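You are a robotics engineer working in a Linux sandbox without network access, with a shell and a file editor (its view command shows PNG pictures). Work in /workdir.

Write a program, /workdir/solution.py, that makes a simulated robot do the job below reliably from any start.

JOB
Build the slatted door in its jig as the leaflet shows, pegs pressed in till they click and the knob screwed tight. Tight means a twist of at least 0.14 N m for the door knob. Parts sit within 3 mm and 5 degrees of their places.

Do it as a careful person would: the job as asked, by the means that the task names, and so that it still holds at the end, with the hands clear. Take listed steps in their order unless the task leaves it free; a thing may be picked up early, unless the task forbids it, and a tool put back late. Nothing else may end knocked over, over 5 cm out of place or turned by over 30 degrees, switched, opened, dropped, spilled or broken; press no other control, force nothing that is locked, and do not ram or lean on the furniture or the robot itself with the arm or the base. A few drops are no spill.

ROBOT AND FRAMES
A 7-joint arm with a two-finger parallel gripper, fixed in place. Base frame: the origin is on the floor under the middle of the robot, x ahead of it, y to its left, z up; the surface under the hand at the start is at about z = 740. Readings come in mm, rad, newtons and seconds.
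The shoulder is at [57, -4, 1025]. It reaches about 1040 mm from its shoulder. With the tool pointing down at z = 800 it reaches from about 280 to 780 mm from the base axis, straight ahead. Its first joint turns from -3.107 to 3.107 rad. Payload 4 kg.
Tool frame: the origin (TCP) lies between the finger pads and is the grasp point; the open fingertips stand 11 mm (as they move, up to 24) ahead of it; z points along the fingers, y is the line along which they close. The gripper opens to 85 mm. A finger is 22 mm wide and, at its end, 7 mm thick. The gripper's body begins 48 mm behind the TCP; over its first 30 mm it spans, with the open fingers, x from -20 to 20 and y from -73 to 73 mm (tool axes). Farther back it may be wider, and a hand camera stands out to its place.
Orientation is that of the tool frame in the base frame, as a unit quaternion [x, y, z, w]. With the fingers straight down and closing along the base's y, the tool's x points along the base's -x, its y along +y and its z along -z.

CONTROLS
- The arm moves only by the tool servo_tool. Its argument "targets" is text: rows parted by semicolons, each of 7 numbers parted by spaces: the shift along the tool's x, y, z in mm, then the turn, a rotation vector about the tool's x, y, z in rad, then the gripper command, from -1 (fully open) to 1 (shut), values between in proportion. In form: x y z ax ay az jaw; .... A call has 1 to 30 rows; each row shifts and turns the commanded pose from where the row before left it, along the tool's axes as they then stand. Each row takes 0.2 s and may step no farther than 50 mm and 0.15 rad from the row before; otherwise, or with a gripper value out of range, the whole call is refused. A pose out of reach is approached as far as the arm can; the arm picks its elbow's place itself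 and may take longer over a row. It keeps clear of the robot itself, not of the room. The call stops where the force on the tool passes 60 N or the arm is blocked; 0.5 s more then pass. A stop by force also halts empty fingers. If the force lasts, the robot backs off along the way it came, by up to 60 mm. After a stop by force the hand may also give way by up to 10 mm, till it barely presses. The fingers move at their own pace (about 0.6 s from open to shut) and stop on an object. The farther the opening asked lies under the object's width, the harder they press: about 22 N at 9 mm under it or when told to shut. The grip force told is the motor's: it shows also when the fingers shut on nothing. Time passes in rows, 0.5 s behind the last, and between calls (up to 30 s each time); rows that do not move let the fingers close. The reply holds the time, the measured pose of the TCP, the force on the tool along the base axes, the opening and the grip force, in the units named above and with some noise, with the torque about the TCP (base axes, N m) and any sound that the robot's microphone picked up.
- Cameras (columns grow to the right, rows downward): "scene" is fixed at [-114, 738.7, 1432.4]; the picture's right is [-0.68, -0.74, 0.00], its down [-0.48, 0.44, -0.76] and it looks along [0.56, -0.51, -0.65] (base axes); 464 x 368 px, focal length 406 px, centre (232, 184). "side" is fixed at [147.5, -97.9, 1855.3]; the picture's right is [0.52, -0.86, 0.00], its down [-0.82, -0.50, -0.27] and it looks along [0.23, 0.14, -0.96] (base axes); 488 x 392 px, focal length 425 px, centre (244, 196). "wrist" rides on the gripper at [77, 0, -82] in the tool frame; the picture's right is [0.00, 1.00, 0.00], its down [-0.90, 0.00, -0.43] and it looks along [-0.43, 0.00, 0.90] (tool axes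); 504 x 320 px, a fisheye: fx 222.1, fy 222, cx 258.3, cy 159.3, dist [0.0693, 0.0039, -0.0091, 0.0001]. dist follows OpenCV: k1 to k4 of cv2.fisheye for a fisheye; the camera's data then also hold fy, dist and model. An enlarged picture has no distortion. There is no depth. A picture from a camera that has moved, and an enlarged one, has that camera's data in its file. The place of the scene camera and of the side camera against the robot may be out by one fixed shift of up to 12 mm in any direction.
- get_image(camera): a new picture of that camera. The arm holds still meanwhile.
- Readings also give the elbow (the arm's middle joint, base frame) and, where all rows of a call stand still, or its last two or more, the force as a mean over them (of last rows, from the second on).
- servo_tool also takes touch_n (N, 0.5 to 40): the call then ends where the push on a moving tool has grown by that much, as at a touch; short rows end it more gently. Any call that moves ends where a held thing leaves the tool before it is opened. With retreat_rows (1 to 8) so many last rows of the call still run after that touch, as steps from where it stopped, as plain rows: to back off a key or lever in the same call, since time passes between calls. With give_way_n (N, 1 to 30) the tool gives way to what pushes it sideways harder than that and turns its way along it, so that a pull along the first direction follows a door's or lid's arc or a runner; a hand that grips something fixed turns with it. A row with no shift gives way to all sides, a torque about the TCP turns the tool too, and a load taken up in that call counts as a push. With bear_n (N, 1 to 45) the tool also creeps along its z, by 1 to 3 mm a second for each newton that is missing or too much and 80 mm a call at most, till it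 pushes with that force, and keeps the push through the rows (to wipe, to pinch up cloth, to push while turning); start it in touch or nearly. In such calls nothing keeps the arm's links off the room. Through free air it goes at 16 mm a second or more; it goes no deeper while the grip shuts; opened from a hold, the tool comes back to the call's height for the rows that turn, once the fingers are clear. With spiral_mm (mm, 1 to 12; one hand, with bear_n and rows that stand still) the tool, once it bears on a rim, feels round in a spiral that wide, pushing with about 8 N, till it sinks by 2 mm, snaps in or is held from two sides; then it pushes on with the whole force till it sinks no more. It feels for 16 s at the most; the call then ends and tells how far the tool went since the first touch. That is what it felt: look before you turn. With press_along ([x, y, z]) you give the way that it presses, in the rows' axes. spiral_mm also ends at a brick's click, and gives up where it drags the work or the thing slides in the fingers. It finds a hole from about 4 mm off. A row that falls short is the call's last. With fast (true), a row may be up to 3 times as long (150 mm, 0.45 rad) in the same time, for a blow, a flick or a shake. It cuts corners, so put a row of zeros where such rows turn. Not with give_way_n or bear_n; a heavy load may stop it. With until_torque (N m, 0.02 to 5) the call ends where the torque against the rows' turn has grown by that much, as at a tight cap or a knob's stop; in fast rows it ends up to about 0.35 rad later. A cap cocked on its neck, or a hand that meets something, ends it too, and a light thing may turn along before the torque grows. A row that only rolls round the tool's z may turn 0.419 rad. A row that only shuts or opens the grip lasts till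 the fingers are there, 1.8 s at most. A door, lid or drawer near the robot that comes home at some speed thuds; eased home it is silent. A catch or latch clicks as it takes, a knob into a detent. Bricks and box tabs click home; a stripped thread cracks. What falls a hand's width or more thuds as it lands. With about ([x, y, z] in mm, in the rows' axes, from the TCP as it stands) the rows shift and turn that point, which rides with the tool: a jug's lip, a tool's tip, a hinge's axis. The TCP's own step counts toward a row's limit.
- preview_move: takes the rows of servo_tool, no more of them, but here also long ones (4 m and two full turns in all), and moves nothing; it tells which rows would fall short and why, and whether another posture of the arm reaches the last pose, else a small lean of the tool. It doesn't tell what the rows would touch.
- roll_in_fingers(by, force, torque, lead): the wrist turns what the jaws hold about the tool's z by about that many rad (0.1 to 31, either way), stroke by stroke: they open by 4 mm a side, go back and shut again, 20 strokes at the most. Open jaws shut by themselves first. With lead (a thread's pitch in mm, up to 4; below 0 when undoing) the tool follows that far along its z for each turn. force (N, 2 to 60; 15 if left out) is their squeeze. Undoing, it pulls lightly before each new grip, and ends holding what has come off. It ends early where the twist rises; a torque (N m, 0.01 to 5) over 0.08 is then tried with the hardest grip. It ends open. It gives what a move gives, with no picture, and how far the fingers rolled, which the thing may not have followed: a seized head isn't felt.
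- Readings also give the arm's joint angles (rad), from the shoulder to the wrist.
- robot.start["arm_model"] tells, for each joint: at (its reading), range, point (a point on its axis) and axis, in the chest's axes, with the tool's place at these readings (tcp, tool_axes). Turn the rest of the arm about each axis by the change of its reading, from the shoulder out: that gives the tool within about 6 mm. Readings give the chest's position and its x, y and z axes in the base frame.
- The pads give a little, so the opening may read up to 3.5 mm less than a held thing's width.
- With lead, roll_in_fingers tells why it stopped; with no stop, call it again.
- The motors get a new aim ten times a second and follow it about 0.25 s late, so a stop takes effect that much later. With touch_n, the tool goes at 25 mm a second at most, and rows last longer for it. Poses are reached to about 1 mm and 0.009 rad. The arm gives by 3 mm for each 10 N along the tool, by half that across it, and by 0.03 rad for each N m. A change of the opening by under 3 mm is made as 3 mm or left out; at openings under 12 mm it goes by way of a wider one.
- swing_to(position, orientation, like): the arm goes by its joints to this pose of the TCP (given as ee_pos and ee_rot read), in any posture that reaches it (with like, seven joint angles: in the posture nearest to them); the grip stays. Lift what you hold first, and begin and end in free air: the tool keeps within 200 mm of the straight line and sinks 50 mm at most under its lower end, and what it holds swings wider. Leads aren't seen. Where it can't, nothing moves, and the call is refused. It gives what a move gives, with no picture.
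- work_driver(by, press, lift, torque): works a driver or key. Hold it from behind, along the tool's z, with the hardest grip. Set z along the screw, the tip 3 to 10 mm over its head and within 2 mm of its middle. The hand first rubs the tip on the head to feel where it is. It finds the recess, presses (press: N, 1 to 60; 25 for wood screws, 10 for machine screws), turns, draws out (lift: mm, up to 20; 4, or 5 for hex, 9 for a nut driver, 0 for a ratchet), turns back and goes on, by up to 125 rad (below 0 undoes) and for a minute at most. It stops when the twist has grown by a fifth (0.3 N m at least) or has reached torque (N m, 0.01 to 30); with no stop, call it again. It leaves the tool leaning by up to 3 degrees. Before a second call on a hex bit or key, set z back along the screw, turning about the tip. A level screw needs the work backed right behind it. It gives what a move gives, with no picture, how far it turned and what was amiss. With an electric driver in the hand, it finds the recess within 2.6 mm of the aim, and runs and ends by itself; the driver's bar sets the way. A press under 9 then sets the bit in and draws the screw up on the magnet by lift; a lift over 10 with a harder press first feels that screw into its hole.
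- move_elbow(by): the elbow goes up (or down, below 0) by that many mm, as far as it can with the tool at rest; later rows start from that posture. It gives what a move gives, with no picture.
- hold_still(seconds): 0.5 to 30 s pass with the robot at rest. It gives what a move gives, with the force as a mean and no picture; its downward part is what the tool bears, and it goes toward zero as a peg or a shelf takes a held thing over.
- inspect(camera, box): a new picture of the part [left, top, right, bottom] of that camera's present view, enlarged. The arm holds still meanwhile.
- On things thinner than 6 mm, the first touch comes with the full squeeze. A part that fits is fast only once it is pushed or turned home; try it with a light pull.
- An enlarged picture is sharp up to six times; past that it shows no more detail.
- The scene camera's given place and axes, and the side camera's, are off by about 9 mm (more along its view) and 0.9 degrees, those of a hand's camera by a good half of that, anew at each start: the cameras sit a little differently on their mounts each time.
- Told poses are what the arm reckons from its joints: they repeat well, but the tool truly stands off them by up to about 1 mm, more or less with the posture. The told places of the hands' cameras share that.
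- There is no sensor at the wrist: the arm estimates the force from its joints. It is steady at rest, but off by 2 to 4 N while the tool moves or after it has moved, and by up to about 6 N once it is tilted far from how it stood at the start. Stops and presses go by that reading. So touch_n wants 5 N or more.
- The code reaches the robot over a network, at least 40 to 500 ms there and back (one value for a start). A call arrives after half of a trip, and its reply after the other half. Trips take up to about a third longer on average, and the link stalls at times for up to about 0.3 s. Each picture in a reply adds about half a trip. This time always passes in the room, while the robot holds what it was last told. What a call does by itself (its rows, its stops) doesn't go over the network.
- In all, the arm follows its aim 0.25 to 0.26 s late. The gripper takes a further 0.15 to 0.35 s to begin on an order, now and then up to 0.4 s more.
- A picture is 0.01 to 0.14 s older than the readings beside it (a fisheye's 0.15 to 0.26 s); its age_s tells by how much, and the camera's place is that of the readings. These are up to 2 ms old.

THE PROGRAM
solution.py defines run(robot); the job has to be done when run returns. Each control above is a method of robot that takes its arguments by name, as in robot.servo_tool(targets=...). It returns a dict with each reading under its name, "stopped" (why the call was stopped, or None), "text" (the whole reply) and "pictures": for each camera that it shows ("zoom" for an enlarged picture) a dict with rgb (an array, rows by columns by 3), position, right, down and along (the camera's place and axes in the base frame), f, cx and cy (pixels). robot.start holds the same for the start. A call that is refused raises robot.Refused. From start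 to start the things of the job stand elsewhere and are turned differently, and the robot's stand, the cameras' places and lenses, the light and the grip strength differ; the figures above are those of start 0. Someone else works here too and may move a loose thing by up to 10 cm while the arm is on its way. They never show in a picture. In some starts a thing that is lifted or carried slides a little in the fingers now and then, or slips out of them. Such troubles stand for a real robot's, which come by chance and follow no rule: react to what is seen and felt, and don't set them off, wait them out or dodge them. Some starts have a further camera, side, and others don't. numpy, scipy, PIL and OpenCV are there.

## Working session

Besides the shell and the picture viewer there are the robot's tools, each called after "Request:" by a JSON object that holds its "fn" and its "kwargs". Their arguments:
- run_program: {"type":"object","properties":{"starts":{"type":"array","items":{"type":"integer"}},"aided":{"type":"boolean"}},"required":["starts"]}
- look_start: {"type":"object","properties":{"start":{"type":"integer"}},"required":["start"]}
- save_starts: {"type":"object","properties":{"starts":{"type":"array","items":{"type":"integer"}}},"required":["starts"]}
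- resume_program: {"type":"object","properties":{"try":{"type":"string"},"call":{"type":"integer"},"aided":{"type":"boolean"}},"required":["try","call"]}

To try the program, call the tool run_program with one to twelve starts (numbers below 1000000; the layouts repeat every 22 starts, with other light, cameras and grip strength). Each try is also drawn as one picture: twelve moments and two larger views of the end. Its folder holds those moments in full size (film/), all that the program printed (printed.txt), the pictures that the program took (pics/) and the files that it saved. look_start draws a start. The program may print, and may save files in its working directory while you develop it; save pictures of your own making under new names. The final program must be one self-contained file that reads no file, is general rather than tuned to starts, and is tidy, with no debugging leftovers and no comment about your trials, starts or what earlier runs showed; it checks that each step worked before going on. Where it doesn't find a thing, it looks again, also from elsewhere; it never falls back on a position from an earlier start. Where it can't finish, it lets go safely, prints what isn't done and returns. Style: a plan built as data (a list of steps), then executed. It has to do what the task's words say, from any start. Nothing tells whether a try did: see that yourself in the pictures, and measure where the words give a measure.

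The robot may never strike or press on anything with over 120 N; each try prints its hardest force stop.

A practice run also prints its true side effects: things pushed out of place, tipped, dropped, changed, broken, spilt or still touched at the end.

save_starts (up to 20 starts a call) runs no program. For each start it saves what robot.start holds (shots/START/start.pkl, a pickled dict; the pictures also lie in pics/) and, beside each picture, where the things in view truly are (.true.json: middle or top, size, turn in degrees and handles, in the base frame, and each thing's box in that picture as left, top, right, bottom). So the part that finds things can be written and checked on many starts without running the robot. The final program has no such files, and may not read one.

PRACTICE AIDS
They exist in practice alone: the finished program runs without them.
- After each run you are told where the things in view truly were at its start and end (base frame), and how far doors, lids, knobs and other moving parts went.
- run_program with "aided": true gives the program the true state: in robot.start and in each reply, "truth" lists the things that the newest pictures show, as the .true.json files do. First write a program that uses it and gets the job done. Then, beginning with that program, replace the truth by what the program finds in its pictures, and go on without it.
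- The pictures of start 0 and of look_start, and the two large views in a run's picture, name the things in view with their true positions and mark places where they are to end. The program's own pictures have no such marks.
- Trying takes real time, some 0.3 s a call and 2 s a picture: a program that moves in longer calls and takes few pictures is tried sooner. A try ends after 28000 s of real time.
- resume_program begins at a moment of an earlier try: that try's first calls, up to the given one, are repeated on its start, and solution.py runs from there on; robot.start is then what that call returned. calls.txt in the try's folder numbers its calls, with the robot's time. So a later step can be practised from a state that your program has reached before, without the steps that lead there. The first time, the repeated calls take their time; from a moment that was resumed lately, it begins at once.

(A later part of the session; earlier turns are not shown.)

```bash
cd /workdir; cat dev/src/e_arm.py dev/src/f_bench.py
```

```text
# ---------------------------------------------------------------- the arm

SHOULDER = np.array([60.0, 0.0, 1025.0])
UPPER_ARM, FOREARM, WRIST_TO_TOOL = 420.8, 314.4, 309.5
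DOWN = turn(y=np.pi)
WIDE_OPEN = 85.2
COLUMN = Body(Shape([lathe(((0, 75), (420, 75)), sides=12)], spacing=40.0), shift(SHOULDER[0], 0, TABLE))


class Trouble(Exception):
    """Something did not go as meant; the step may be tried again, after a new look for the part in doubt."""

    def __init__(self, words, doubted=None):
        super().__init__(words)
        self.doubted = doubted


def posture(pose):
    """The joint angles that reach the pose with the elbow straight up."""
    wrist = pose[:3, 3] - WRIST_TO_TOOL * pose[:3, 2] - SHOULDER
    swivel = np.arctan2(wrist[1], wrist[0])
    elbow = np.arccos(np.clip((wrist @ wrist - UPPER_ARM ** 2 - FOREARM ** 2) / (2 * UPPER_ARM * FOREARM), -1, 1))
    lift = np.arctan2(np.hypot(*wrist[:2]), wrist[2])
    lift -= np.arctan2(FOREARM * np.sin(elbow), UPPER_ARM + FOREARM * np.cos(elbow))
    rest = turn(y=-lift - elbow) @ turn(z=-swivel) @ pose
    return np.array([swivel, lift, 0, elbow, -np.arctan2(rest[1, 2], rest[0, 2]),
                     np.arccos(rest[2, 2].clip(-1, 1)), -np.arctan2(-rest[2, 1], rest[2, 0])])


def leeway(pose):
    """How far the pose keeps the joints from their stops and the wrist from lining up."""
    q = posture(pose)
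    return min(q[3] - 0.3, 2.47 - q[3], 2.5 - abs(q[4]), q[5] - 0.25, 1.97 - q[5], 2.75 - abs(q[6]))


def stance(pose):
    """A pose as reach, bearing and height from the shoulder's axis, two leans and a spin."""
    x, y = pose[:2, 3] - SHOULDER[:2]
    local = turn(z=-np.arctan2(y, x)) @ pose
    axis = np.cross(-UP, local[:3, 2])
    lean = unit(axis) * np.arctan2(np.linalg.norm(axis), -local[2, 2])
    near = posture(pose)[6] + np.pi
    spin = near + wrap(heading(turn(*-lean) @ local @ DOWN) - near)
    return np.array([np.hypot(x, y), np.arctan2(y, x), pose[2, 3], lean[0], lean[1], spin])


def from_stance(values):
    reach, bearing, z, sideways, inward, spin = values
    return flat(*SHOULDER[:2], z, bearing) @ shift(reach) @ turn(sideways, inward) @ turn(z=spin) @ DOWN


def sweep(stances, step=36.0):
    """Poses, a row apart, along a way through the stances that starts and ends gently."""
    path = []
    for a, b in zip(stances, stances[1:]):
        probes = [from_stance(a + (b - a) * share) for share in np.linspace(0, 1, 5)]
        rows = max(max(gap / step, angle / 0.125) for gap, angle in map(apart, probes, probes[1:])) * 4
        if rows > 0.01:
            path += [from_stance(a + (b - a) * share) for share in eased(rows)]
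    return path


def eased(rows):
    steps = np.r_[0.5, np.ones(max(0, int(np.ceil(rows)) - 1)), 0.5]
    return steps.cumsum() / steps.sum()


def straight(a, b, step):
    gap, angle = apart(a, b)
    return [between(a, b, share) for share in eased(max(gap / step, angle / min(0.125, 0.012 * step)))]


def clearance(poses, opening, things, load=None, enough=25.0):
    """The least gap that the arm, and a load in its hand, keeps from the things and the table."""
    poses = np.array(poses)
    movers = [(hand_shape(round(opening)), poses)] + ([(load.shape, poses @ load.pose)] if load else [])
    least = enough
    for shape, places in movers:
        points = (shape.outline @ places[:, :3, :3].transpose(0, 2, 1) + places[:, None, :3, 3]).reshape(-1, 3)
        least = min(least, points[:, 2].min() - TABLE)
        low = points[points[:, 2] < TABLE + 70 + enough]
        for thing in (*things, COLUMN):
            tall = thing.shape.radius > 220
            local = carry(inverse(thing.pose), points if tall else low)
            local = local[((local > thing.shape.low - enough) & (local < thing.shape.high + enough)).all(1)]
            if len(local):
                into = np.linalg.inv(places) @ thing.pose
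                corners = thing.shape.corners @ into[:, :3, :3].transpose(0, 2, 1) + into[:, None, :3, 3]
                least = min(least, thing.shape.gap(local).min(), shape.gap(corners).min())
    forearms = np.vstack([np.linspace(elbow_for(pose), carry(pose, -WRIST_TO_TOOL * UP), 10) for pose in poses[::2]])
    gaps = [thing.shape.gap(carry(inverse(thing.pose), forearms)).min() - 65 for thing in things if thing.shape is LEAFLET]
    return min([least, *gaps])


def elbow_for(pose):
    swivel, lift = posture(pose)[:2]
    return SHOULDER + carry(turn(z=swivel) @ turn(y=lift), UPPER_ARM * UP)


def plan_way(start, goal, opening, things, load=None):
    """The lowest way from one pose to another that keeps clear of the things."""
    a, b = stance(start), stance(goal)
    wanted = min(18.0, 0.8 * clearance([start, goal], opening, things, load))
    ways = []
    for rise, reach in sorted(product((0, 35, 80, 150, 240, 330), (900, 560, 450, 350)), key=lambda w: w[0] - w[1] / 3):
        high = [np.r_[end[:2], max(a[2], b[2]) + rise, end[3:]] for end in (a, b)]
        drawn = [np.r_[np.clip(end[0], 330, reach), end[1:3], 0, 0, end[5]] for end in high]
        for vias in ([[], high] if reach == 900 else [[high[0], *drawn, high[1]], drawn]):
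            path = sweep([a, *vias, b]) or [goal]
            joints = np.array([posture(pose) for pose in (start, *path)])
            if min(map(leeway, path)) > min(leeway(start), leeway(goal), 0) - 0.08 and abs(np.diff(joints, axis=0)).max() < 0.75:
                gap = clearance(path, opening, things, load)
                if gap >= wanted:
                    return path
                ways.append((gap, path))
    gap, path = max(ways, key=lambda way: way[0], default=(0, None))
    if gap < min(3.0, wanted / 2) or path is None:
        raise Trouble("no clear way")
    return path


class Arm:
    """Sends the tool along paths of poses, and keeps track of the pose that it was last told."""

    def __init__(self, robot):
        self.robot, self.jaw, self.heard = robot, -1.0, ""
        self.read(robot.start)
        self.aim = self.pose

    def read(self, reply):
        self.pose = frame(reply["ee_pos"], Rotation.from_quat(reply["ee_rot"]).as_matrix())
        self.opening, self.force = reply["grip_width"], np.array(reply["ft_force"])
        self.joints, self.elbow = np.array(reply["joint angles"]), np.array(reply["elbow"])
        self.stopped, self.text = reply.get("stopped"), reply.get("text", "")
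        self.heard += self.text

    def follow(self, path, **options):
        """Runs the path and tells whether it came to its end."""
        for first in range(0, len(path), 30):
            part = path[first:first + 30]
            rows = [[*to_motion(inverse(a) @ b), self.jaw] for a, b in zip([self.aim, *part], part)]
            self.read(self.robot.servo_tool(targets=";".join(" ".join(f"{v:.5f}" for v in row) for row in rows), **options))
            gap, angle = apart(self.pose, part[-1])
            if self.stopped or "bear_n" in options or gap > 20 or angle > 0.1:
                self.aim = self.pose
                return False
            self.aim = part[-1]
        return True

    def move(self, path):
        """Runs a path through free air, and comes to rest."""
        if not self.follow([*path, path[-1]]):
            raise Trouble(f"the arm stopped short ({self.stopped})")
        self.aim = between(self.aim, self.pose, 0.5)

    def journey(self, path):
        """Runs a long path in legs, after each of which the elbow is put back up."""
        turned = abs(np.diff([posture(pose)[[0, 6]] for pose in (self.aim, *path)], axis=0)).sum(1).cumsum()
        legs = 1 + int(turned[-1] / 2.4)
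        ends = [0, *np.searchsorted(turned, turned[-1] * np.arange(1, legs) / legs), len(path)]
        for first, last in zip(ends, ends[1:]):
            if last > first:
                self.move(path[first:last])
                self.lift_elbow()

    def lift_elbow(self):
        if np.linalg.norm(self.elbow - elbow_for(self.pose)) > 110:
            self.read(self.robot.move_elbow(by=200))
            self.aim = self.pose
            log("elbow", self.joints, posture(self.pose))

    @property
    def wound_up(self):
        """Whether the joints stand quite otherwise than the ways are planned for."""
        return abs(self.joints - posture(self.pose))[[0, 2, 4, 6]].max() > 2.0

    def line(self, goal, step=20.0):
        self.move(straight(self.aim, goal, step))

    def feel(self, goal, step, force):
        """Moves toward the goal until the tool is pushed back; tells whether it got there."""
        return self.follow(straight(self.aim, goal, step), touch_n=force)

    def set_jaw(self, opening):
        """The opening that the fingers take with the next rows."""
        self.jaw = float(np.clip(1 - 2 * opening / WIDE_OPEN, -1, 1))

    def grip(self, opening):
        self.set_jaw(opening)
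        self.follow([self.aim] * 2)

    def swing(self, goal):
        self.read(self.robot.swing_to(position=goal[:3, 3].tolist(), like=posture(goal).tolist(),
                                      orientation=Rotation.from_matrix(goal[:3, :3]).as_quat().tolist()))
        self.aim = self.pose


# ---------------------------------------------------------------- what is where

STOCK = [JIG, LEAFLET, BLOCK, KNOB_STILE, HINGE_STILE, NARROW_RAIL, WIDE_RAIL, STRIP, STRIP] + [SLAT] * 7
SMALL_STOCK = [PEG] * 4 + [KNOB]
FIXED = (1e-3,) * 3 + (1e-5,) * 3
SEATED = (0.7, 0.7, 0.1, 0.0007, 0.0007, 0.004)
FREE = (3, 3, 4, 0.05, 0.05, 0.05)
GRIPPED, SLID = (1.0, 0.4, 0.7, 0.004, 0.01, 0.004), (10, 0.4, 6, 0.004, 0.2, 0.004)
STRAYED = (20, 20, 0.7, 0.01, 0.01, 0.2)
SLIDES = [shift(x, 0, z) @ turn(y=pitch) for x, z, pitch in (
    (0, 0, 0), (0, 5, 0), (0, 12, 0), (0, 0, 0.15), (0, 0, -0.15), (7, 0, 0), (-7, 0, 0), (0, 0, 0.3), (0, 0, -0.3))]
SURVEY_BOX, NEAR_BOX = [110, 0, 406, 290], [98, 0, 418, 320]
BEARINGS = np.linspace(1.35, -1.35, 6)
FAR, NEAR = (500, 1100, -0.44), (420, 1020, 0.0)  # the reach, height and lean from which the table is looked over
HAUNTS = [carry(flat(*SHOULDER[:2], TABLE, bearing), (reach, 0, 0))
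          for reach, count in ((370, 5), (630, 7)) for bearing in np.linspace(-1.1, 1.1, count)]


def lookout(bearing, reach, height, lean):
    return from_stance([reach, bearing, height, 0, lean, np.pi])


def bearing_of(point):
    return np.arctan2(*(point - SHOULDER)[1::-1])


def overlooking(point, spin):
    """The tool's pose, spun from its usual heading, in which the camera looks straight down on the point."""
    return flat(*point[:2], TABLE + 250, bearing_of(point) + np.pi + spin) @ DOWN @ turn(y=0.44) @ shift(-34, 0, 0)


def viewpoints(point, mount, things):
    """Up to three poses of the tool, far apart, in which the camera looks at the point from above."""
    options, poses = [], []
    for tilt, side, spin in product((0.42, 0.21, 0.63), ANY_TURN, (0, -0.8, 0.8)):
        axes = turn(z=bearing_of(point) + side) @ turn(y=tilt) @ turn(z=spin - side - np.pi / 2) @ turn(x=np.pi)
        pose = frame(point) @ axes @ shift(0, 45, -290) @ inverse(mount)
        joints = posture(pose)
        if leeway(pose) > 0.1:
            options.append((min(leeway(pose), 0.4) + min(joints[1], 0.4) - 0.15 * abs(joints[6]) - abs(tilt - 0.42), pose))
    for _, pose in sorted(options, key=lambda option: -option[0]):
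        wide = all(np.linalg.norm((pose @ mount - other @ mount)[:2, 3]) > 150 for other in poses)
        if wide and len(poses) < 3 and clearance([pose], WIDE_OPEN, things) > 20:
            poses.append(pose)
    return sorted(poses, key=lambda pose: posture(pose)[6])


def edge_on(load):
    """Whether the load is a slat held by its faces, of which the camera sees too little to tell how it has slid."""
    return load.shape is SLAT and abs(load.pose[1, 1]) > 0.9


class Bench:
    """The things on the table as the wrist camera has shown them."""

    def __init__(self, robot, arm):
        self.robot, self.arm, self.things, self.load = robot, arm, [], None
        self.fisheye = robot.start["pictures"]["wrist"]
        self.told_mount = inverse(arm.pose) @ self.camera_pose(self.fisheye)
        self.lens = Lens(self.told_mount)
        self.drift, self.room = np.eye(4), None

    @staticmethod
    def camera_pose(picture):
        axes = np.array([picture[name] for name in ("right", "down", "along")]).T
        return frame(picture["position"], Rotation.from_matrix(axes).as_matrix())

    def all(self, shape, built=None):
        return [thing for thing in self.things if thing.shape is shape and built in (None, thing.built)]

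    @property
    def jig(self):
        return self.all(JIG)[0]

    @property
    def standing(self):
        return [thing for thing in self.things if not thing.held]

    def picture(self, region=NEAR_BOX):
        picture = self.robot.inspect(camera="wrist", box=region)["pictures"]["zoom"]
        tool = frame(self.arm.pose[:3, 3], (self.camera_pose(picture) @ inverse(self.told_mount))[:3, :3])
        opening = self.load.width if self.load else self.arm.opening
        return View(picture, tool, Body(hand_shape(round(opening, 1)), np.eye(4), FIXED, held=True), self.lens)

    def close_up(self, point, size):
        """A picture of so many mm round a point."""
        seen = carry(inverse(self.arm.pose @ self.lens.mount), point)
        angle = np.arctan2(np.hypot(*seen[:2]), seen[2])
        angle *= 1 + sum(k * angle ** (2 * n + 2) for n, k in enumerate(self.fisheye["dist"]))
        pixel = unit(seen[:2]) * angle * self.fisheye["f"] + (self.fisheye["cx"], self.fisheye["cy"])
        half = min(size / 2 / np.linalg.norm(seen) * self.fisheye["f"], 150)
        pixel = pixel.clip(half, np.array(self.fisheye["rgb"].shape[1::-1]) - half)
        return self.picture([int(v) for v in (*(pixel - half), *(pixel + half))])

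    def travel(self, goal):
        arm = self.arm
        opening = self.load.width if self.load else max(arm.opening, WIDE_OPEN * (1 - arm.jaw) / 2)
        if arm.wound_up:
            log("unwind", arm.joints, posture(arm.pose))
            arm.follow(plan_way(arm.aim, lookout(bearing_of(arm.aim[:3, 3]), 450, 1120, 0), opening, self.standing, self.load))
            arm.swing(lookout(bearing_of(arm.aim[:3, 3]), 450, 1120, 0))
        arm.journey(plan_way(arm.aim, goal, opening, self.standing, self.load))

    def overview(self, poses):
        """Pictures of the table from those poses of the tool."""
        views = []
        for pose in poses:
            self.travel(pose)
            views.append(self.picture(SURVEY_BOX))
        return views

    def lookouts(self, stand):
        """Poses that overlook the table from one end to the other, beginning on the side where the hand is."""
        return [lookout(bearing, *stand) for bearing in BEARINGS * (1 if self.arm.pose[1, 3] > 0 else -1)]

    def look_round(self, point):
        """Pictures of the place round a point, from several sides."""
        reach = np.clip(np.hypot(*(point - SHOULDER)[:2]), 290, 720)
        point = carry(flat(*SHOULDER[:2], TABLE + 25, bearing_of(point)), (reach, 0, 0))
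        views = []
        for pose in viewpoints(point, self.lens.mount, self.standing):
            self.travel(pose)
            views.append(self.close_up(point, 340))
        return views

    def calibrate(self, views, reaches):
        """Fits the camera's place on the tool, together with the fingers and the things."""
        for view in views:
            view.hand = views[0].hand
        fit(views, [*self.things, views[0].hand], reaches=reaches, calibrate=True)

    def survey(self):
        """Looks over the whole table, calibrates the camera and finds the things."""
        arm, self.things = self.arm, []
        arm.line(shift(z=max(0.0, 1130 - arm.pose[2, 3])) @ arm.aim, 30)
        poses = self.lookouts(FAR)
        arm.swing(raised(poses[0], 30))
        views = self.overview(poses)
        self.calibrate(views, (12, 8, 4, 2, 1))
        self.things = find(views, STOCK, [], 2.5)
        self.calibrate(views, (6, 3, 1.5, 1))
        self.complete(views)
        if self.missing():
            views += self.overview(self.lookouts(NEAR))
            self.complete(views)
        if not self.all(JIG):
            raise Trouble("the jig is not to be seen")
        self.orient_jig(views)
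        spins = (-np.pi / 2, np.pi / 2)[::1 if arm.pose[1, 3] < 0 else -1]
        views += self.overview([overlooking(self.jig.centre, spin) for spin in spins])
        self.calibrate(views, (3, 1.5, 1))
        self.complete(views)
        self.jig.pose = flat(*self.jig.pose[:2, 3], TABLE + JIG_FLOOR, heading(self.jig.pose))
        self.jig.built = True
        self.room = ConvexHull(np.vstack([carry(thing.pose, thing.shape.corners)[:, :2] for thing in self.things])).equations

    def missing(self, stock=STOCK + SMALL_STOCK):
        framed = FRAME_PLACES if self.all(FRAME) else ()
        return [shape for shape in dict.fromkeys(stock) if shape not in framed
                for _ in range(stock.count(shape) - len(self.all(shape)))]

    def complete(self, views, least=0.6):
        """Adds the things that are still missing, where the views show them at rest."""
        for stock in (STOCK, SMALL_STOCK):
            self.things += find(views, self.missing(stock), self.things, least=least)
        slats = self.all(SLAT, built=False)
        if len(slats) == 7 and not self.all(RACK):
            middle = np.mean([slat.centre for slat in slats], axis=0)
            self.things.append(Body(RACK, flat(*middle[:2], TABLE, heading(slats[0].pose) + np.pi / 2)))

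    def gather(self, views):
        """Adds the parts that are still missing, however they lie, from views far apart."""
        for shape in self.missing() if len(views) > 1 else ():
            rated = find_fallen(views, shape, self.things) if shape in HANDLING else []
            log("fallen", NAMES[shape], [v.n for v in views], *["%.2f %s up %s" % (r, b.centre, b.pose[2, :3]) for r, b in rated[:2]])
            if rated and rated[0][0] > (0.68 if shape in HEADS else 0.75):
                body = rated[0][1]
                if shape is KNOB and body.pose[2, 2] > 0.994:
                    body.pose = frame(body.centre - shape.middle)
                height = carry(body.pose, shape.corners)[:, 2].min() - TABLE
                body.pose = raised(body.pose, -height if abs(height) < 2.5 else 0)
                body.play, body.fallen = STRAYED, True
                self.things.append(body)

    def search(self, shape, point):
        """Looks for a missing part round the point, then over the whole table, and then from near everywhere."""
        self.arm.set_jaw(WIDE_OPEN)
        wanted = len(self.all(shape)) + 1
        for place in (point, None, *sorted(HAUNTS, key=lambda haunt: np.linalg.norm(haunt - point))):
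            views = self.overview(self.lookouts(FAR)) if place is None else self.look_round(place)
            if place is not None:
                self.gather(views)
            before = len(self.things)
            for body in [thing for thing in self.things if not thing.built and thing.shape is not RACK]:
                self.confirm(views, body)
            shifted = len(self.things) < before
            self.complete(views, 0.85)
            if place is not None and shifted:
                self.gather(views)
            log("search", [v.n for v in views], "missing", [NAMES[s] for s in self.missing()])
            if len(self.all(shape)) >= wanted:
                return

    def lose(self, body):
        """Forgets where a part is, and searches for it."""
        point = carry(body.at(self.arm.pose), body.shape.middle)
        self.things.remove(body)
        self.load = None
        self.search(body.shape, point)

    def confirm(self, views, body):
        """Follows a loose thing that has shifted a little, and forgets one that the views contradict."""
        trial, others = body.double(), [thing for thing in self.things if thing is not body]
        if sum(view.agreement(trial, others)[1] > 0.6 * fully_seen(body.shape) for view in views) > 1:
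            fit(views, [trial], others, (4, 2, 1))
            shares, counts = np.array([view.agreement(trial, others, 1.0) for view in views]).T
            log("confirm", NAMES[body.shape], shares, counts, mo(inverse(body.pose) @ trial.pose))
            if shares @ counts > 0.55 * counts.sum():
                body.pose = trial.pose
            else:
                self.things.remove(body)

    def orient_jig(self, views):
        """Turns the jig's frame so that the red fence is on its knob side."""
        def redness(y):
            points = carry(self.jig.pose, [(x, y, FENCE) for x in np.linspace(-135, 135, 28)])
            values = []
            for view in views:
                pixels = view.pixels(points)
                columns, rows = pixels[view.inside(pixels)].astype(int).T
                values += list(view.toned(WALNUT)[rows, columns])
            return np.percentile(values or [0], 75)

        if redness(120) > redness(-120):
            self.jig.pose = self.jig.pose @ turn(z=np.pi)

    def join_frame(self):
        """From now on the stiles and rails are taken as one rigid thing."""
        self.things = [thing for thing in self.things if thing.shape not in FRAME_PLACES]
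        self.things.append(Body(FRAME, self.jig.pose, SEATED))
        self.things[-1].built = True

    def spot(self, body):
        """Looks at a loose part from near; tells whether it lies about where it was."""
        view = self.close_up(body.centre, 2 * body.shape.radius + 70)
        trial = body.double()
        others = [thing for thing in self.things if thing is not body]
        fit([view], [trial], others, (5, 2.5, 1.2, 0.7))
        share, count = view.agreement(trial, others)
        log("spot", NAMES[body.shape], view.n, "%.2f/%d" % (share, count), mo(inverse(body.pose) @ trial.pose))
        if share < 0.6:
            found = [] if body.fallen else find([view], [body.shape], others, least=0.8)
            if not found:
                return False
            trial = found[0]
        body.pose, self.drift = trial.pose, view.told @ inverse(view.tool)
        return True

    def gauge_door(self, view):
        """Fits the door's frame to the view, and notes how the arm's reckoning differs from the bench's here."""
        parts = [part for shape in (FRAME, *FRAME_PLACES) for part in self.all(shape, built=True)]
        before = [p.pose for p in parts]
        fit([view], parts, self.things, (4, 2, 1, 0.6))
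        self.drift = view.told @ inverse(view.tool)
        log("door", view.n, "drift", mo(inverse(view.tool) @ view.told), *["%s %.2f/%d %s" % (NAMES[p.shape][:4], *view.agreement(p, self.things), (inverse(b) @ p.pose)[:3, 3]) for p, b in zip(parts, before) if view.agreement(p, self.things)[1]])

    def gauge_load(self, view):
        """Finds how the held part sits between the pads; that it has slid or swivelled has to show clearly."""
        body = self.load
        others = [thing for thing in self.things if thing is not body]
        pads = shift(z=tip_length(body.width) - 6)

        def tried(slid, play, reaches):
            trial = Body(body.shape, pads @ slid @ inverse(pads) @ body.pose, play, held=True)
            trial.tone = ANY_TONE if body.shape in HEADS else body.tone
            fit([view], [trial], others, reaches)
            return view.agreement(trial, others, 0.5)[0], trial.pose

        share, pose = tried(np.eye(4), GRIPPED, (2, 1.2, 0.8))
        shares, best = [share], max(share + 0.08, 0.6 if body.shape in HEADS else 0.8)
        for slid in () if edge_on(body) else SLIDES:
            share, other = tried(slid, SLID, (5, 2.5, 1.2, 0.8)) if best < 0.9 else (0.0, None)
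            shares.append(share)
            if share > best:
                best, pose = share, other
        log("held", view.n, np.array([x for x in shares if x]), mo(inverse(pads) @ pose @ inverse(body.pose) @ pads))
        body.pose = pose
```

```bash
cd /workdir; cat dev/src/g_grips.py dev/debug_tail.py dev/t_run.py dev/t_drop.py
```

```text
# ---------------------------------------------------------------- grips and ways in

# bites: how much of a part's height the pads may cover; offsets: of the grip along the part;
# twins: turns that leave the part the same; way: its way in, as height over the seat, shift along x and y, pitch
# and roll, so that it meets one edge after another; shorts: heights over the seat at which it may be let go;
# caught: the height under which the seat has hold of it; guard: the force that ends the way;
# release: how far each finger opens to let it go; overrun: how far past its short it is led, if it touches nothing.
Handling = namedtuple("Handling", "bites offsets twins way shorts caught guard release overrun", defaults=(4.0, 0.0))
END_FOR_END, ALL_ROUND = [turn(z=angle) for angle in HALF_TURNS], [turn(z=angle) for angle in ANY_TURN]


def either_face(shape):
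    return [frame(shape.middle) @ turn(x=roll) @ twin @ frame(-shape.middle) for roll in HALF_TURNS for twin in END_FOR_END]


def stile_handling(inward):
    way = [(34, 0, 0, 0), (18, -1.5, 2 * inward, 0.025), (10.5, -1.5, 2 * inward, 0.025), (10.5, 1.2, 2 * inward, 0.025),
           (6.5, 1.0, 2 * inward, 0), (5, 0, 0, 0)]
    return Handling((15, 10), (-2, -20, 18, -42, 36), [np.eye(4)], way, (0,), 4, 20, overrun=2)


RAIL_WAY = [(48, 0, 0, 0), (23, -1.5, 1.5, 0.04), (15, -1.5, 1.5, 0.04), (15, 1.2, 1.5, 0.04), (12.3, 1.0, 1.5, 0),
            (12.3, 0, -0.2, 0)]
RAIL_HANDLING = Handling((15, 10), (0, -22, 22, -40, 40), END_FOR_END, RAIL_WAY, (0,), 4, 20, overrun=2)
SLAT_WAY = [(60, 0, 0, 0), (50, -2, 1, 0.1), (33, -2, 1, 0.1), (32, 0.4, 1, 0.1), (26.5, 0.9, 1, 0.03), (24.5, 0.3, 0.7, 0)]
HANDLING = {
    KNOB_STILE: stile_handling(1),
    HINGE_STILE: stile_handling(-1),
    NARROW_RAIL: RAIL_HANDLING,
    WIDE_RAIL: RAIL_HANDLING,
    PEG: Handling((12,), (0,), ALL_ROUND, [(42, 0, 0, 0), (30, 0, 0, 0)], (12, 15), 19.5, 10),
    SLAT: Handling((11, 8, 5), (0, -15, 15, -32, 32, -46, 46, -60, 60), either_face(SLAT), SLAT_WAY,
                   (3, 7, 11, 15, 19, 23.5), 27, 15),
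    STRIP: Handling((8,), (0, -22, 22, -40, 40), either_face(STRIP), [(28, 0, 0, 0), (13, 0, 0, 0)], (0,), 6, 10, overrun=2),
    KNOB: Handling((11,), (0,), ALL_ROUND, [(28, 0, 0, 0), (15, 0, 0, 0)], (3,), 8, 8),
}
# A slat that lay flat is held by its edges.  It goes in until the lower finger touches, and slides on by its weight.
BY_THE_EDGES = HANDLING[SLAT]._replace(way=[(z, x, 1.5 * y, pitch, -0.08) for z, x, y, pitch in SLAT_WAY],
                                       shorts=(31,), release=2.2, overrun=9)
HEADS = {PEG: (0.0, 17.6, 7.55), KNOB: (20.5, 30.0, 6.5)}  # height, width and how far the pads reach under the middle
LOOK_HEIGHT = 55.0
LEANS = np.arange(-6, 7) * 0.16
Grip = namedtuple("Grip", "cost tool width away")
Choice = namedtuple("Choice", "merit tool width away spare twin how short")


def lead(shape, short, x=0.0, y=0.0, pitch=0.0, roll=0.0):
    """A point of a part's way in, as its pose in the frame of its seat."""
    return shift(x, y, short + shape.low[2]) @ turn(y=pitch) @ turn(x=roll) @ shift(z=-shape.low[2])


def way_end(shape, how, short):
    return lead(shape, short) if how is not BY_THE_EDGES else lead(shape, short, *how.way[-1][1:])


def pinch(point, yaw, lean, width, bite):
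    """The tool's pose that has the pads' lowest corner at the point's level and their touching part over it."""
    axes = (turn(z=yaw) @ turn(y=lean) @ DOWN)[:3, :3]
    pad = box(np.linspace(-11, 11, 12), (0,), tip_length(width) - np.arange(36)) @ axes.T
    lowest = pad[:, 2].min()
    touching = pad[pad[:, 2] < lowest + bite].mean(0)
    return frame(point - np.r_[touching[:2], lowest], axes)


def bar_grips(body):
    """Grips across a long part, on whichever face it lies."""
    how = HANDLING[body.shape]
    for roll in (turn(x=quarter * np.pi / 2) for quarter in range(4)):
        base, corners = body.pose @ roll, carry(inverse(roll), np.vstack(body.shape.pieces))
        (_, near, foot), (_, far, top) = corners.min(0), corners.max(0)
        bites = {min(bite, top - foot - 1) for bite in how.bites} if base[2, 2] > 0.55 else ()
        for yaw, offset, bite, lean in product(HALF_TURNS, how.offsets, bites, LEANS):
            tool = base @ pinch(np.array([offset, (near + far) / 2, top - bite]), yaw, lean, far - near, bite)
            yield Grip(4 * abs(lean) + abs(offset) / 25 + 0.4 * (how.bites[0] - bite), tool, far - near, base[:3, 2])


def head_grips(body):
    """Grips across the head of a peg or the knob, leaning toward its axis."""
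    (height, width, depth), axis = HEADS[body.shape], body.pose[:3, 2]
    point = carry(body.pose, (0, 0, height)) - depth * UP
    yaws = ANY_TURN if abs(axis[2]) > 0.98 else np.arctan2(axis[1], axis[0]) + np.array(HALF_TURNS)
    for yaw, lean in product(yaws, LEANS):
        tool = pinch(point, yaw, lean, width, HANDLING[body.shape].bites[0])
        slant = np.arccos(np.clip(-tool[:3, 2] @ axis, -1, 1))
        yield Grip(4 * max(0, slant - 0.65) + 4 * max(0, abs(lean) - 0.75) + 0.3 * abs(lean), tool, width, UP)


def rough_grips(body):
    """Grips from any side: good enough to move a peg or the knob to a better spot."""
    corners, axis = carry(body.pose, body.shape.corners), body.pose[:3, 2]
    middle = carry(body.pose, (0, 0, body.shape.corners[:, 2].mean() / (2 if body.shape is PEG else 1)))
    for skew, offset, lean in product(np.arange(24) * np.pi / 12, (0, -6, 6), LEANS[::2]):
        yaw = np.arctan2(axis[1], axis[0]) + skew
        axes = turn(z=yaw)[:3, :3]
        across = (corners - middle) @ axes[:, 1]
        point = middle + axes @ (offset, (across.min() + across.max()) / 2, 0)
        tool = pinch(np.r_[point[:2], max(corners[:, 2].min() + 1.8, middle[2] - 9)], yaw, lean, np.ptp(across), 12)
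        cost = 2 * abs(lean) + abs(offset) / 4 + 2 * abs(np.sin(2 * skew)) + 12 * (body.shape is KNOB)
        yield Grip(cost, tool, np.ptp(across), UP)


def choose(body, seat, things, near=None):
    """The best grip on the body with which it can be put on the seat (if one is given), or None."""
    others = [thing for thing in things if thing is not body]
    grips = list(head_grips(body) if body.shape in HEADS else bar_grips(body))
    if body.shape in HEADS and seat is None:
        grips += rough_grips(body)
    if near is not None:
        grips = [grip._replace(cost=grip.cost - 2 * alike(near, grip.tool, 12, 0.12)) for grip in grips]
    best = None
    for cost, tool, width, away in sorted(grips, key=lambda grip: grip.cost):
        if best and best.merit >= 5.2 + 4.5 * (seat is not None) - cost:
            break
        way = [frame(by * away) @ tool for by in (0, 10, 25, LOOK_HEIGHT)]
        ease = min(leeway(way[0]), leeway(way[-1]))
        if ease < 0:
            continue
        gap, spare = max((min(clearance(way, width + 2 * spare, others, enough=5), spare,
                              5 * clearance(way[:1], width + 2 * spare, [body], enough=5)), spare) for spare in (2.5, 4, 7))
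        for twin in HANDLING[body.shape].twins if gap > 0.5 else ():
            hold = inverse(body.pose @ twin) @ tool
            merit, how, short = (0.0, None, 0.0) if seat is None else placing(body.shape, hold, width, seat, others)
            merit += min(gap, 3) + spare / 10 + 5 * min(ease, 0.3) - cost
            if short is not None and (best is None or merit > best.merit):
                best = Choice(merit, tool, width, away, spare, twin, how, short)
    return best


def placing(shape, hold, width, seat, others):
    """The merit (4.5 at most) of putting a part on the seat with the tool at hold in its frame, how, and where to let go."""
    by_edges = shape is SLAT and hold[1, 2] > 0.9
    how = BY_THE_EDGES if by_edges else HANDLING[shape]
    if by_edges or hold[2, 2] < (-0.999 if shape is KNOB else -0.56):
        ease = min(leeway(seat @ way_end(shape, how, by) @ hold) for by in (how.shorts[0], how.way[0][0]))
        for number, short in enumerate(how.shorts if ease > 0 else ()):
            way = [seat @ way_end(shape, how, by) @ hold for by in (short, short + 8, how.way[0][0])]
            gap = min(clearance(way, width + 2 * how.release, others, enough=4), clearance(way[:1], width, others, enough=4))
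            if gap > 1.0:
                return min(gap, 3) / 2 + 7.5 * min(ease, 0.4) - 0.3 * number, how, short
    return 0.0, None, None


def shove_for(body, things, room):
    """The first and last pose of the shut fingers that push a part to where it can be gripped, or None."""
    others, corners = [thing for thing in things if thing is not body], carry(body.pose, body.shape.corners)
    angles = ANY_TURN if body.shape in HEADS else heading(body.pose) + np.array(HALF_TURNS)
    for distance, angle in product((30, 60, 100, 150), angles):
        way = np.array([np.cos(angle), np.sin(angle), 0])
        stages = [Body(body.shape, frame(by * way) @ body.pose) for by in np.linspace(0, distance, 6)[1:]]
        on_table = (room[:, :2] @ stages[-1].centre[:2] + room[:, 2] < -15).all()
        if not on_table or any(overlap(stage, thing) for stage in stages for thing in others):
            continue
        rear = corners[corners @ way < (corners @ way).min() + 8]
        point = np.r_[rear.mean(0)[:2], rear[:, 2].min() + 1.8 + tip_length(0)]
        for spin in np.arange(4) * np.pi / 2:
            line = [flat(*point + by * way, angle + spin) @ DOWN for by in np.linspace(-21, distance - 9, 8)]
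            poses = [raised(line[0], by) for by in (15, 30, LOOK_HEIGHT)] + line + [raised(line[-1], LOOK_HEIGHT)]
            if min(map(leeway, poses)) > 0 and clearance(poses, 0, others, enough=5) > 0.5:
                if choose(stages[-1], None, others):
                    return line[0], line[-1]
                break
    return None


def awry(shape, pose):
    """By what angle a part in this pose is off a way of lying in which it can be taken for its seat."""
    if shape in HEADS:
        return abs(np.arccos(pose[2, 2].clip(-1, 1)) - np.arccos(shape.rest[2, 2]))
    return np.arccos(min(1.0, abs(pose[2, 1:3]).max() if shape is SLAT else abs(pose[2, 2]) if shape is STRIP else pose[2, 2]))


def misplacement(body, seat):
    """How far the body's corners lie from the seat, for the best of its twins; and that twin's pose."""
    corners = body.shape.corners
    poses = [body.pose @ twin for twin in HANDLING[body.shape].twins]
    if body.shape in HEADS:
        corners, poses = corners * UP, [body.pose]
    errors = [np.linalg.norm(carry(pose, corners) - carry(seat, corners), axis=1).max() for pose in poses]
    return min(errors), poses[np.argmin(errors)]


# ======== development only ========
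import pickle as _pk, time as _tm, sys as _sys, re as _re
np.set_printoptions(precision=2, suppress=True, linewidth=220)
_T0=_tm.time()
NAMES={v:k for k,v in list(globals().items()) if isinstance(v,Shape)}
def pp(T): return '%.2f %.2f %.2f t %.1f %.1f y %.2f'%(*T[:3,3],T[2,0]*1e3,T[2,1]*1e3,np.degrees(heading(T)))
def mo(T): m=to_motion(T);return '[%.1f %.1f %.1f | %.0f %.0f %.0f]'%(*m[:3],*m[3:]*1e3)
_NP=[0]
def _things(bench): return [(NAMES[t.shape],t.pose,t.held,t.built,t.tone,t.play) for t in bench.things]
_pic=Bench.picture
def _picture(self,region=NEAR_BOX):
    v=_pic(self,region);v.n=_NP[0];_NP[0]+=1
    _pk.dump(dict(rgb=v.rgb.astype(np.uint8),f=v.focal,c=v.centre,tool=v.told,mount=self.lens.mount,opening=self.load.width if self.load else self.arm.opening,
        things=_things(self)),open('view%03d.pkl'%v.n,'wb'))
    return v
Bench.picture=_picture
_rd=Arm.read
_LOG=open('log.txt','w')
def log(*a): print('  ',*a,file=_LOG,flush=True)
_print=print
def print(*a,**k):
    if 'file' not in k: _print(*a,file=_LOG,flush=True)
    _print(*a,**k)
def _read(self,reply):
    _rd(self,reply);self.t=reply.get('t')
    rest=[l for l in self.text.split('\n') if not _re.match('(t|ee_pos|ee_rot|ft_force|moment|grip_width|gripper_force|joint angles|elbow|chest position|chest axes):|joints allow|mean force',l)]
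    if rest: log('[%s]'%self.t,reply['ee_pos'],self.opening,' | '.join(rest).replace('the force on the tool changed by as much as was asked; the commanded pose now lies on the row\'s line, as far along as the tool got','TOUCH')[:600])
Arm.read=_read
class _Count:
    def __init__(s,r): s._r=r;s.start=r.start;s.Refused=r.Refused;s.n=0
    def __getattr__(s,k):
        f=getattr(s._r,k)
        def g(**kw):
            s.n+=1;return f(**kw)
        return g
def _save(b,name):
    _pk.dump(dict(mount=b.bench.lens.mount,told=b.bench.told_mount,fish={k:v for k,v in b.bench.fisheye.items()},jaw=b.arm.jaw,aim=b.arm.aim,things=_things(b.bench),vacated=b.vacated,room=b.bench.room),open(name,'wb'))
def _restore(robot,path):
    d=_pk.load(open(path,'rb'));b=Builder.__new__(Builder);b.robot=robot;b.arm=Arm(robot);b.arm.jaw=d['jaw'];b.arm.aim=d['aim'];b.vacated=d['vacated']
    n=Bench.__new__(Bench);n.robot=robot;n.arm=b.arm;n.load=None;n.fisheye=d['fish'];n.told_mount=d['told'];n.lens=Lens(d['mount']);n.drift=np.eye(4);n.room=d['room'];b.choice=b.origin=None;b.nudges=cycle(NUDGES);n.things=[]
    for nm,pose,held,built,tone,play in d['things']:
        t=Body(globals()[nm],pose,play,held);t.built=built;t.tone=ANY_TONE if tone==ANY_TONE else tone;n.things.append(t)
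    b.bench=n;return b
_TN={'KNOB_STILE':'knob stile','HINGE_STILE':'hinge stile','NARROW_RAIL':'narrow','WIDE_RAIL':'wide','SLAT':'slat','STRIP':'strip','PEG':'peg','KNOB':'door knob'}
def _truth(robot,bench,body,tag):
    tr=getattr(robot,'truth',None)
    if not tr or NAMES[body.shape] not in _TN: return
    pose=bench.arm.pose@body.pose if body.held else body.pose
    c=carry(pose,body.shape.middle)
    cand=[t for t in tr if _TN[NAMES[body.shape]] in t['name'] and 'centre' in t]
    if not cand: return log('TRUTH',tag,'unseen',[t['name'] for t in tr][:0]);
    t=min(cand,key=lambda t:np.linalg.norm(c-t['centre']))
    d=np.array(t['centre'])-c
    log('TRUTH',tag,NAMES[body.shape],'d',(d@bench.arm.pose[:3,:3] if body.held else d).round(1),'yaw',t.get('yaw'),'%.0f'%np.degrees(heading(pose)),'tilt',t.get('tilt'),'%.0f'%np.degrees(np.arccos(pose[2,2].clip(-1,1))))
def _getattr(s,k):
    if k=='truth': return s.__dict__.get('_t')
    f=getattr(s._r,k)
    def g(**kw):
        s.n+=1;r=f(**kw)
        if k=='inspect': s._t=r.get('truth')
        return r
    return g
_Count.__getattr__=_getattr
_gl=Bench.gauge_load
def _gauge_load(self,view):
    _truth(self.robot,self,self.load,'before');p=self.load.pose;_gl(self,view)
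    if not alike(p,self.load.pose,1.5,.02): _truth(self.robot,self,self.load,'after')
Bench.gauge_load=_gauge_load
_mf=Builder.misfit
def _misfit(self,step,body):
    r=_mf(self,step,body);_truth(self.robot,self.bench,body,'placed');return r
Builder.misfit=_misfit
_co=Builder.carry_out
def _carry_out(self,step):
    i=PLAN.index(step) if False else [s.name for s in PLAN].index(step.name)
    if i: _save(self,'state%02d.pkl'%i)
    log('STEP',i,step.name,'call',self.robot.n,'t',self.arm.t,'real %.0f'%(_tm.time()-_T0))
    return _co(self,step)
Builder.carry_out=_carry_out
_run=run
def run(robot):
    _run(_Count(robot));log('END real %.0f'%(_tm.time()-_T0))
def _drop(b,robot,step,rng,recs):
    bench,arm=b.bench,b.arm
    b.fetch(step);body=bench.load;how=HANDLING[step.shape]
    goal=b.seat(step)@lead(body.shape,*how.way[0])@inverse(body.pose)
    path=plan_way(arm.aim,goal,body.width,bench.standing,body)
    u=rng.random();f=rng.uniform(0,.2) if u<.2 else rng.uniform(.2,.7) if u<.45 else rng.uniform(.65,1.0)
    if step.shape is KNOB: f=min(f,.8)
    k=max(1,int(f*len(path))-1)
    if k>1: arm.follow(path[:k-1])
    arm.set_jaw(min(85,body.width+30));arm.follow((path+[path[-1]]*3)[k-1:k+2])
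    drop=arm.pose@body.pose;bench.things.remove(body);bench.load=None
    arm.follow([arm.aim]*4);arm.set_jaw(85);arm.line(raised(arm.aim,max(0,TABLE+150-arm.pose[2,3])),14)
    p=np.r_[carry(drop,body.shape.middle)[:2],TABLE+25];views=[];tr=[]
    for pose in viewpoints(p,bench.lens.mount,bench.standing):
        bench.travel(pose);views.append(bench.close_up(p,320).n);tr.append(robot.truth)
    recs.append(dict(shape=NAMES[body.shape],drop=drop,f=f,views=views,truth=tr));_pk.dump(recs,open('drops.pkl','wb'));log('DROP',NAMES[body.shape],f,p,views)
def run(robot):
    cv2.setNumThreads(1)
    seed=int(robot.start['pictures']['scene']['rgb'][::7,::7].astype(int).sum());rng=np.random.default_rng(seed)
    robot=_Count(robot);b=Builder(robot);b.bench.survey();log('survey',len(b.bench.things),pp(b.bench.jig.pose))
    kind=rng.choice(3,p=[.3,.3,.4]);recs=[];print('kind',kind,len(b.bench.things))
    P=PLAN
    todo=[[(0,1),(1,0),(2,0),(4,0),(3,0),(6,0),(18,0)],
          [(0,1),(1,1),(2,1),(3,1),(4,0),(5,0),(7,0),(8,1),(9,0),(12,0),(14,0),(18,0)],
          [(0,1),(1,1),(2,1),(3,1),(8,1),(9,1),(10,1),(11,1),(12,0),(13,0),(14,0),(16,0),(17,0),(18,0)]][kind]
    for i,build in todo:
        step=P[i]
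        if kind==0 and step.base is not JIG: step=step._replace(base=JIG,place=FRAME_PLACES.get(step.base,np.eye(4))@step.place)
        log('STEP',i,build,'call',robot.n)
        try:
            if build: step.action(b,step)
            else: _drop(b,robot,step,rng,recs)
        except Exception as e:
            print(step.name,repr(e)[:80])
            try:
                b.arm.follow([b.arm.aim]*2)
                if b.bench.load: b.bench.things.remove(b.bench.load);b.bench.load=None
                b.arm.grip(min(85,b.arm.opening+8));b.arm.line(raised(b.arm.aim,max(0,TABLE+150-b.arm.pose[2,3])),14)
            except Exception as e: print(repr(e)[:80]);break
    print('END',len(recs),'real %.0f'%(_tm.time()-_T0))
```

```bash
cd /workdir; dev/build.sh dev/debug_tail.py dev/t_run.py; cat dev/q3.py; cat dev/q11.py; cat dev/dd.py; cat dev/core.py
```

```text
1868 solution.py
exec(open('/workdir/dev/dd.py').read())
TN={'KNOB_STILE':'knob stile','HINGE_STILE':'hinge stile','NARROW_RAIL':'narrow','WIDE_RAIL':'wide','SLAT':'slat','STRIP':'strip','PEG':'peg','KNOB':'door knob'}
runs=sorted({c['run'] for c in CASES})[int(sys.argv[1])::2]
out={}
for run in runs:
    extra=[]
    for i,c in enumerate(CASES):
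        if c["run"]!=run or len(sys.argv)>2 and c["shape"] not in sys.argv[2:]: continue
        r,vs,known=case(i);t=time.time();sh=SH[r['shape']]
        rated=find_fallen(vs,sh,known+extra)
        s='%2d %-11s %4.1fs'%(i,r['shape'],time.time()-t)
        if rated:
            sc,b=rated[0];tr=[x for tt in r['truth'] for x in tt if TN[r['shape']] in x['name'] and 'centre' in x]
            d=min([np.linalg.norm(b.centre-x['centre']) for x in tr],default=-1)
            rival=next((x for x,o in rated if np.linalg.norm(o.centre-b.centre)>6 or abs(o.pose[:3,2]@b.pose[:3,2])<.9),0)
            s+=' %.2f rival %.2f truth %.1f moved %.0f z %.1f up %s'%(sc,rival,d,np.linalg.norm((b.centre-carry(r['drop'],sh.middle))[:2]),b.centre[2]-740,b.pose[2,:3])
            out[i]=(sc,b.pose,[(NAMES[e.shape],e.pose) for e in extra])
            if sc>.55: extra=extra+[b]
        print(s,flush=True)
pickle.dump(out,open('/workdir/dev/fall%s.pkl'%sys.argv[1],'wb'))
exec(open('/workdir/dev/dd.py').read())
F={**pickle.load(open('/workdir/dev/fall0.pkl','rb')),**pickle.load(open('/workdir/dev/fall1.pkl','rb'))}
part=int(sys.argv[1])
for i in (0,4,7,12,13,16,21,22,28,39,46,2,9,18,25,31,42,48)[part::2]:
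    r,vs,known=case(i);sh=SH[r['shape']];k=known+[Body(SH[n],p) for n,p in F[i][2]]+[Body(sh,F[i][1])]
    out=[]
    for s in (SLAT,STRIP,PEG,KNOB):
        for x,b in find_fallen(vs,s,k)[:1]:
            if x>0.5: out.append('%s %.2f z%.0f %s'%(NAMES[s],x,b.centre[2],[(NAMES[o.shape],round(float(o.shape.gap(carry(inverse(o.pose),b.centre))),1)) for o in k if overlap(b,o)]))
    print(i,r['shape'],out,flush=True)
exec(open('/workdir/dev/core.py').read())
CASES=[]
for d in sorted(glob.glob('/workdir/runs/018_start*/drops.pkl'),key=lambda s:int(s.split('start')[1].split('/')[0])):
    for r in pickle.load(open(d,'rb')): r['run']=d.split('/')[-2];CASES.append(r)
def case(i):
    r=CASES[i];v0=loadview(r['run'],r['views'][0]);vs=[v0]+[loadview(r['run'],n,v0.lens) for n in r['views'][1:]]
    return r,vs,v0.things
import glob,pickle,json,sys,time
for _f in sorted(glob.glob('/workdir/dev/src/[a-z]_*.py')): exec(compile(open(_f).read(),_f,'exec'))
sys.path.insert(0,'/workdir/dev')
from mont import mont
np.set_printoptions(precision=2,suppress=True,linewidth=200)
CR=Rotation.from_matrix(np.array([[0,1,0],[-.903,0,-.4297],[-.4297,0,.903]]).T).as_matrix()
MOUNT0=frame((77,0,-82),CR)
def oldviews(run,lens):
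    o=[]
    for p in pickle.load(open(f'/workdir/runs/{run}/pics.pkl','rb')):
        if 'dist' in p: continue
        R=Rotation.from_matrix(np.array([p['right'],p['down'],p['along']]).T).as_matrix()@CR.T
        o.append(View(p,frame(p['T'][:3,3],R),Body(hand_shape(p['grip']),np.eye(4),(1e-3,)*3+(1e-5,)*3,True),lens))
    return o
def draw(view,bodies,others=(),s=2,reach=None):
    im=cv2.resize(view.rgb[:,:,::-1].astype(np.uint8),None,fx=s,fy=s,interpolation=cv2.INTER_CUBIC)
    for b in bodies:
        sm=view.visible(b,[*bodies,*others])
        if not len(sm.points): continue
        px=(view.pixels(carry(b.at(view.tool),sm.points))+.5)*s-.5
        off,cl=view.match(b,sm,reach or 1.2);sc=view.edges(b.at(view.tool),sm)[3]
        for p,o,c,k in zip(px,off,cl,sc):
            col=(255,255,0) if c>.25 and abs(o)<max(.4,.8/k) else (0,255,255) if c>.25 else (255,0,255)
            cv2.circle(im,tuple(int(x) for x in np.round(p*16)),12,col,-1,cv2.LINE_AA,4)
    return im
def show(ims,n,name='m'): cv2.imwrite(f'/workdir/v/{name}.png',mont(ims,n))
def pp(T): m=to_motion(T);return '%.2f %.2f %.2f | tilt %.1f %.1f mrad yaw %.2f'%(*m[:3],T[2,0]*1e3,T[2,1]*1e3,np.degrees(heading(T)))
NAMES={v:k for k,v in list(globals().items()) if isinstance(v,Shape)}
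SH={v:k for k,v in NAMES.items()}
def loadview(run,n,lens=None):
    d=pickle.load(open(f'/workdir/runs/{run}/view{n:03d}.pkl','rb'))
    v=View(dict(rgb=d['rgb'],f=d['f'],cx=d['c'][0]+.5,cy=d['c'][1]+.5),d['tool'],Body(hand_shape(round(d['opening'],1)),np.eye(4),FIXED,True),lens or Lens(d['mount']))
    v.things=[];v.n=n
    for nm,pose,held,built,tone,play in d['things']:
        b=Body(SH[nm],pose,play,held);b.built=built;b.tone=ANY_TONE if tone in (None,ANY_TONE) else tone;v.things.append(b)
    return v
def mo(T): return to_motion(T)*[1,1,1,1e3,1e3,1e3]
cv2.setNumThreads(1)

def log(*a): print('  ',*a)
LOOSE=Body(PEG,None).play
```

```bash
cd /workdir; export OMP_NUM_THREADS=1 OPENBLAS_NUM_THREADS=1; (python3 dev/q3.py 0 > /tmp/q3_0.txt 2>&1 &  python3 dev/q3.py 1 > /tmp/q3_1.txt 2>&1; wait); cat /tmp/q3_0.txt /tmp/q3_1.txt | sort -n
```

```text
 0 PEG          5.7s 0.89 rival 0.57 truth 1.0 moved 16 z 49.9 up [-0.98 -0.08  0.17]
 1 PEG          5.6s 0.98 rival 0.58 truth 109.9 moved 38 z 9.0 up [-0.98  0.1   0.16]
 2 PEG          5.8s 0.92 rival 0.56 truth 1.2 moved 1 z 53.2 up [ 0.1  -0.03  0.99]
 3 SLAT         9.5s 0.92 rival 0.74 truth 2.9 moved 11 z 29.9 up [-0.    0.63 -0.78]
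 4 SLAT         9.6s 0.99 rival 0.00 truth 2.1 moved 112 z 2.8 up [-0.    1.   -0.01]
 5 SLAT        13.5s 0.98 rival 0.40 truth 2.6 moved 70 z 31.3 up [ 0.   -0.01 -1.  ]
 6 KNOB         5.4s 0.91 rival 0.73 truth -1.0 moved 36 z 57.2 up [-0.01  0.02  1.  ]
 7 HINGE_STILE 20.6s 0.92 rival 0.66 truth 1.3 moved 42 z 19.1 up [ 0. -0.  1.]
 8 NARROW_RAIL 14.4s 1.00 rival 0.57 truth 1.3 moved 62 z 15.1 up [ 0.   -0.01  1.  ]
 9 PEG          6.5s 0.89 rival 0.42 truth 2.6 moved 67 z 10.0 up [-0.99  0.01  0.16]
10 WIDE_RAIL   19.5s 0.98 rival 0.39 truth 0.9 moved 68 z 34.8 up [-0.04  0.04  1.  ]
11 PEG          8.1s 0.96 rival 0.68 truth 2.6 moved 30 z 9.9 up [-0.98  0.02  0.17]
12 KNOB         7.1s 0.90 rival 0.56 truth -1.0 moved 14 z 14.8 up [-0.9  -0.1   0.42]
13 SLAT         6.7s 0.99 rival 0.29 truth 0.5 moved 28 z 44.6 up [-0.  1.  0.]
14 SLAT         6.4s 0.96 rival 0.00 truth 1.0 moved 29 z 46.7 up [-0.16  0.98 -0.08]
15 SLAT         7.0s 1.00 rival 0.39 truth 0.7 moved 39 z 20.7 up [0. 1. 0.]
16 STRIP        9.2s 0.98 rival 0.81 truth 0.5 moved 26 z 53.5 up [ 0.06 -0.08 -0.99]
17 STRIP        6.6s 0.98 rival 0.81 truth 0.7 moved 3 z 4.7 up [-0.   -0.01 -1.  ]
18 KNOB         7.3s 1.00 rival 0.86 truth -1.0 moved 37 z 14.7 up [0.02 0.   1.  ]
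19 PEG          6.5s 0.99 rival 0.60 truth 1.1 moved 27 z 8.4 up [-0.9  -0.4   0.16]
20 PEG          6.1s 0.97 rival 0.58 truth 81.9 moved 74 z 8.4 up [-0.97  0.16  0.16]
21 PEG          5.6s 0.78 rival 0.54 truth 0.3 moved 33 z 24.0 up [-0.94  0.29  0.17]
22 SLAT         9.6s 0.99 rival 0.08 truth 1.0 moved 19 z 34.2 up [0.22 0.98 0.  ]
23 SLAT         9.7s 0.84 rival 0.48 truth 1.2 moved 30 z 40.6 up [-0.3   0.95  0.06]
24 SLAT        10.2s 0.96 rival 0.39 truth 0.9 moved 88 z 34.1 up [0.21 0.98 0.05]
25 PEG          5.4s 0.97 rival 0.52 truth 0.8 moved 63 z 8.2 up [-0.95 -0.25  0.17]
26 PEG          9.7s 0.87 rival 0.50 truth 1.5 moved 1 z 52.0 up [-0.07 -0.    1.  ]
27 KNOB         8.2s 1.00 rival 0.91 truth -1.0 moved 29 z 14.6 up [0.03 0.02 1.  ]
28 SLAT         8.6s 0.97 rival 0.61 truth 1.1 moved 31 z 37.0 up [-0.26  0.97 -0.02]
29 SLAT        12.3s 0.98 rival 0.39 truth 0.9 moved 59 z 21.1 up [-0.    0.01 -1.  ]
30 SLAT         8.5s 0.99 rival 0.23 truth 1.1 moved 2 z 44.0 up [ 0.    1.   -0.01]
31 STRIP        9.8s 1.00 rival 0.85 truth 0.8 moved 81 z 52.3 up [ 0. -0. -1.]
32 STRIP       10.3s 0.98 rival 0.88 truth -1.0 moved 68 z 4.2 up [ 0. -0. -1.]
33 KNOB         5.0s -0.18 rival -0.21 truth -1.0 moved 141 z 32.0 up [-0.88 -0.06 -0.47]
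34 SLAT        13.3s 0.97 rival 0.54 truth 0.4 moved 34 z 32.1 up [ 0.   -0.01 -1.  ]
35 SLAT        11.4s 0.96 rival 0.34 truth 1.0 moved 74 z 30.2 up [ 0.36  0.92 -0.15]
36 SLAT        10.6s 0.94 rival 0.57 truth 1.1 moved 89 z 17.3 up [-0.14  0.92  0.36]
37 STRIP        9.5s 0.99 rival 0.88 truth 1.0 moved 18 z 21.0 up [ 0.14 -0.24 -0.96]
38 HINGE_STILE 16.2s 0.94 rival 0.61 truth 0.8 moved 59 z 19.5 up [-0.  0.  1.]
39 NARROW_RAIL 17.1s 0.94 rival 0.49 truth 0.6 moved 26 z 45.4 up [ 0. -0.  1.]
40 WIDE_RAIL   17.1s 1.00 rival 0.57 truth 0.7 moved 39 z 15.3 up [-0.  0.  1.]
41 KNOB         5.7s 1.00 rival 0.73 truth -1.0 moved 79 z 14.2 up [-0.01 -0.03 -1.  ]
42 PEG          5.5s 0.94 rival 0.63 truth 0.4 moved 9 z 8.0 up [-0.98 -0.08  0.16]
43 PEG          5.8s 1.00 rival 0.69 truth 89.4 moved 110 z 7.9 up [-0.98 -0.12  0.17]
44 PEG          5.2s 0.99 rival 0.69 truth 0.5 moved 52 z 7.6 up [-0.97  0.15  0.16]
45 PEG          5.0s 0.97 rival 0.59 truth 0.5 moved 50 z 8.4 up [-0.97  0.17  0.16]
46 PEG          5.0s 0.71 rival 0.40 truth 261.2 moved 56 z 23.6 up [-0.94  0.31  0.13]
47 SLAT        11.4s 0.99 rival 0.45 truth 1.4 moved 67 z 12.0 up [-0.    0.61 -0.79]
48 SLAT        10.0s 0.99 rival 0.03 truth 0.9 moved 45 z 41.4 up [0.25 0.87 0.43]
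49 SLAT        15.1s 0.98 rival 0.55 truth 1.0 moved 63 z 32.1 up [ 0.  0. -1.]
```

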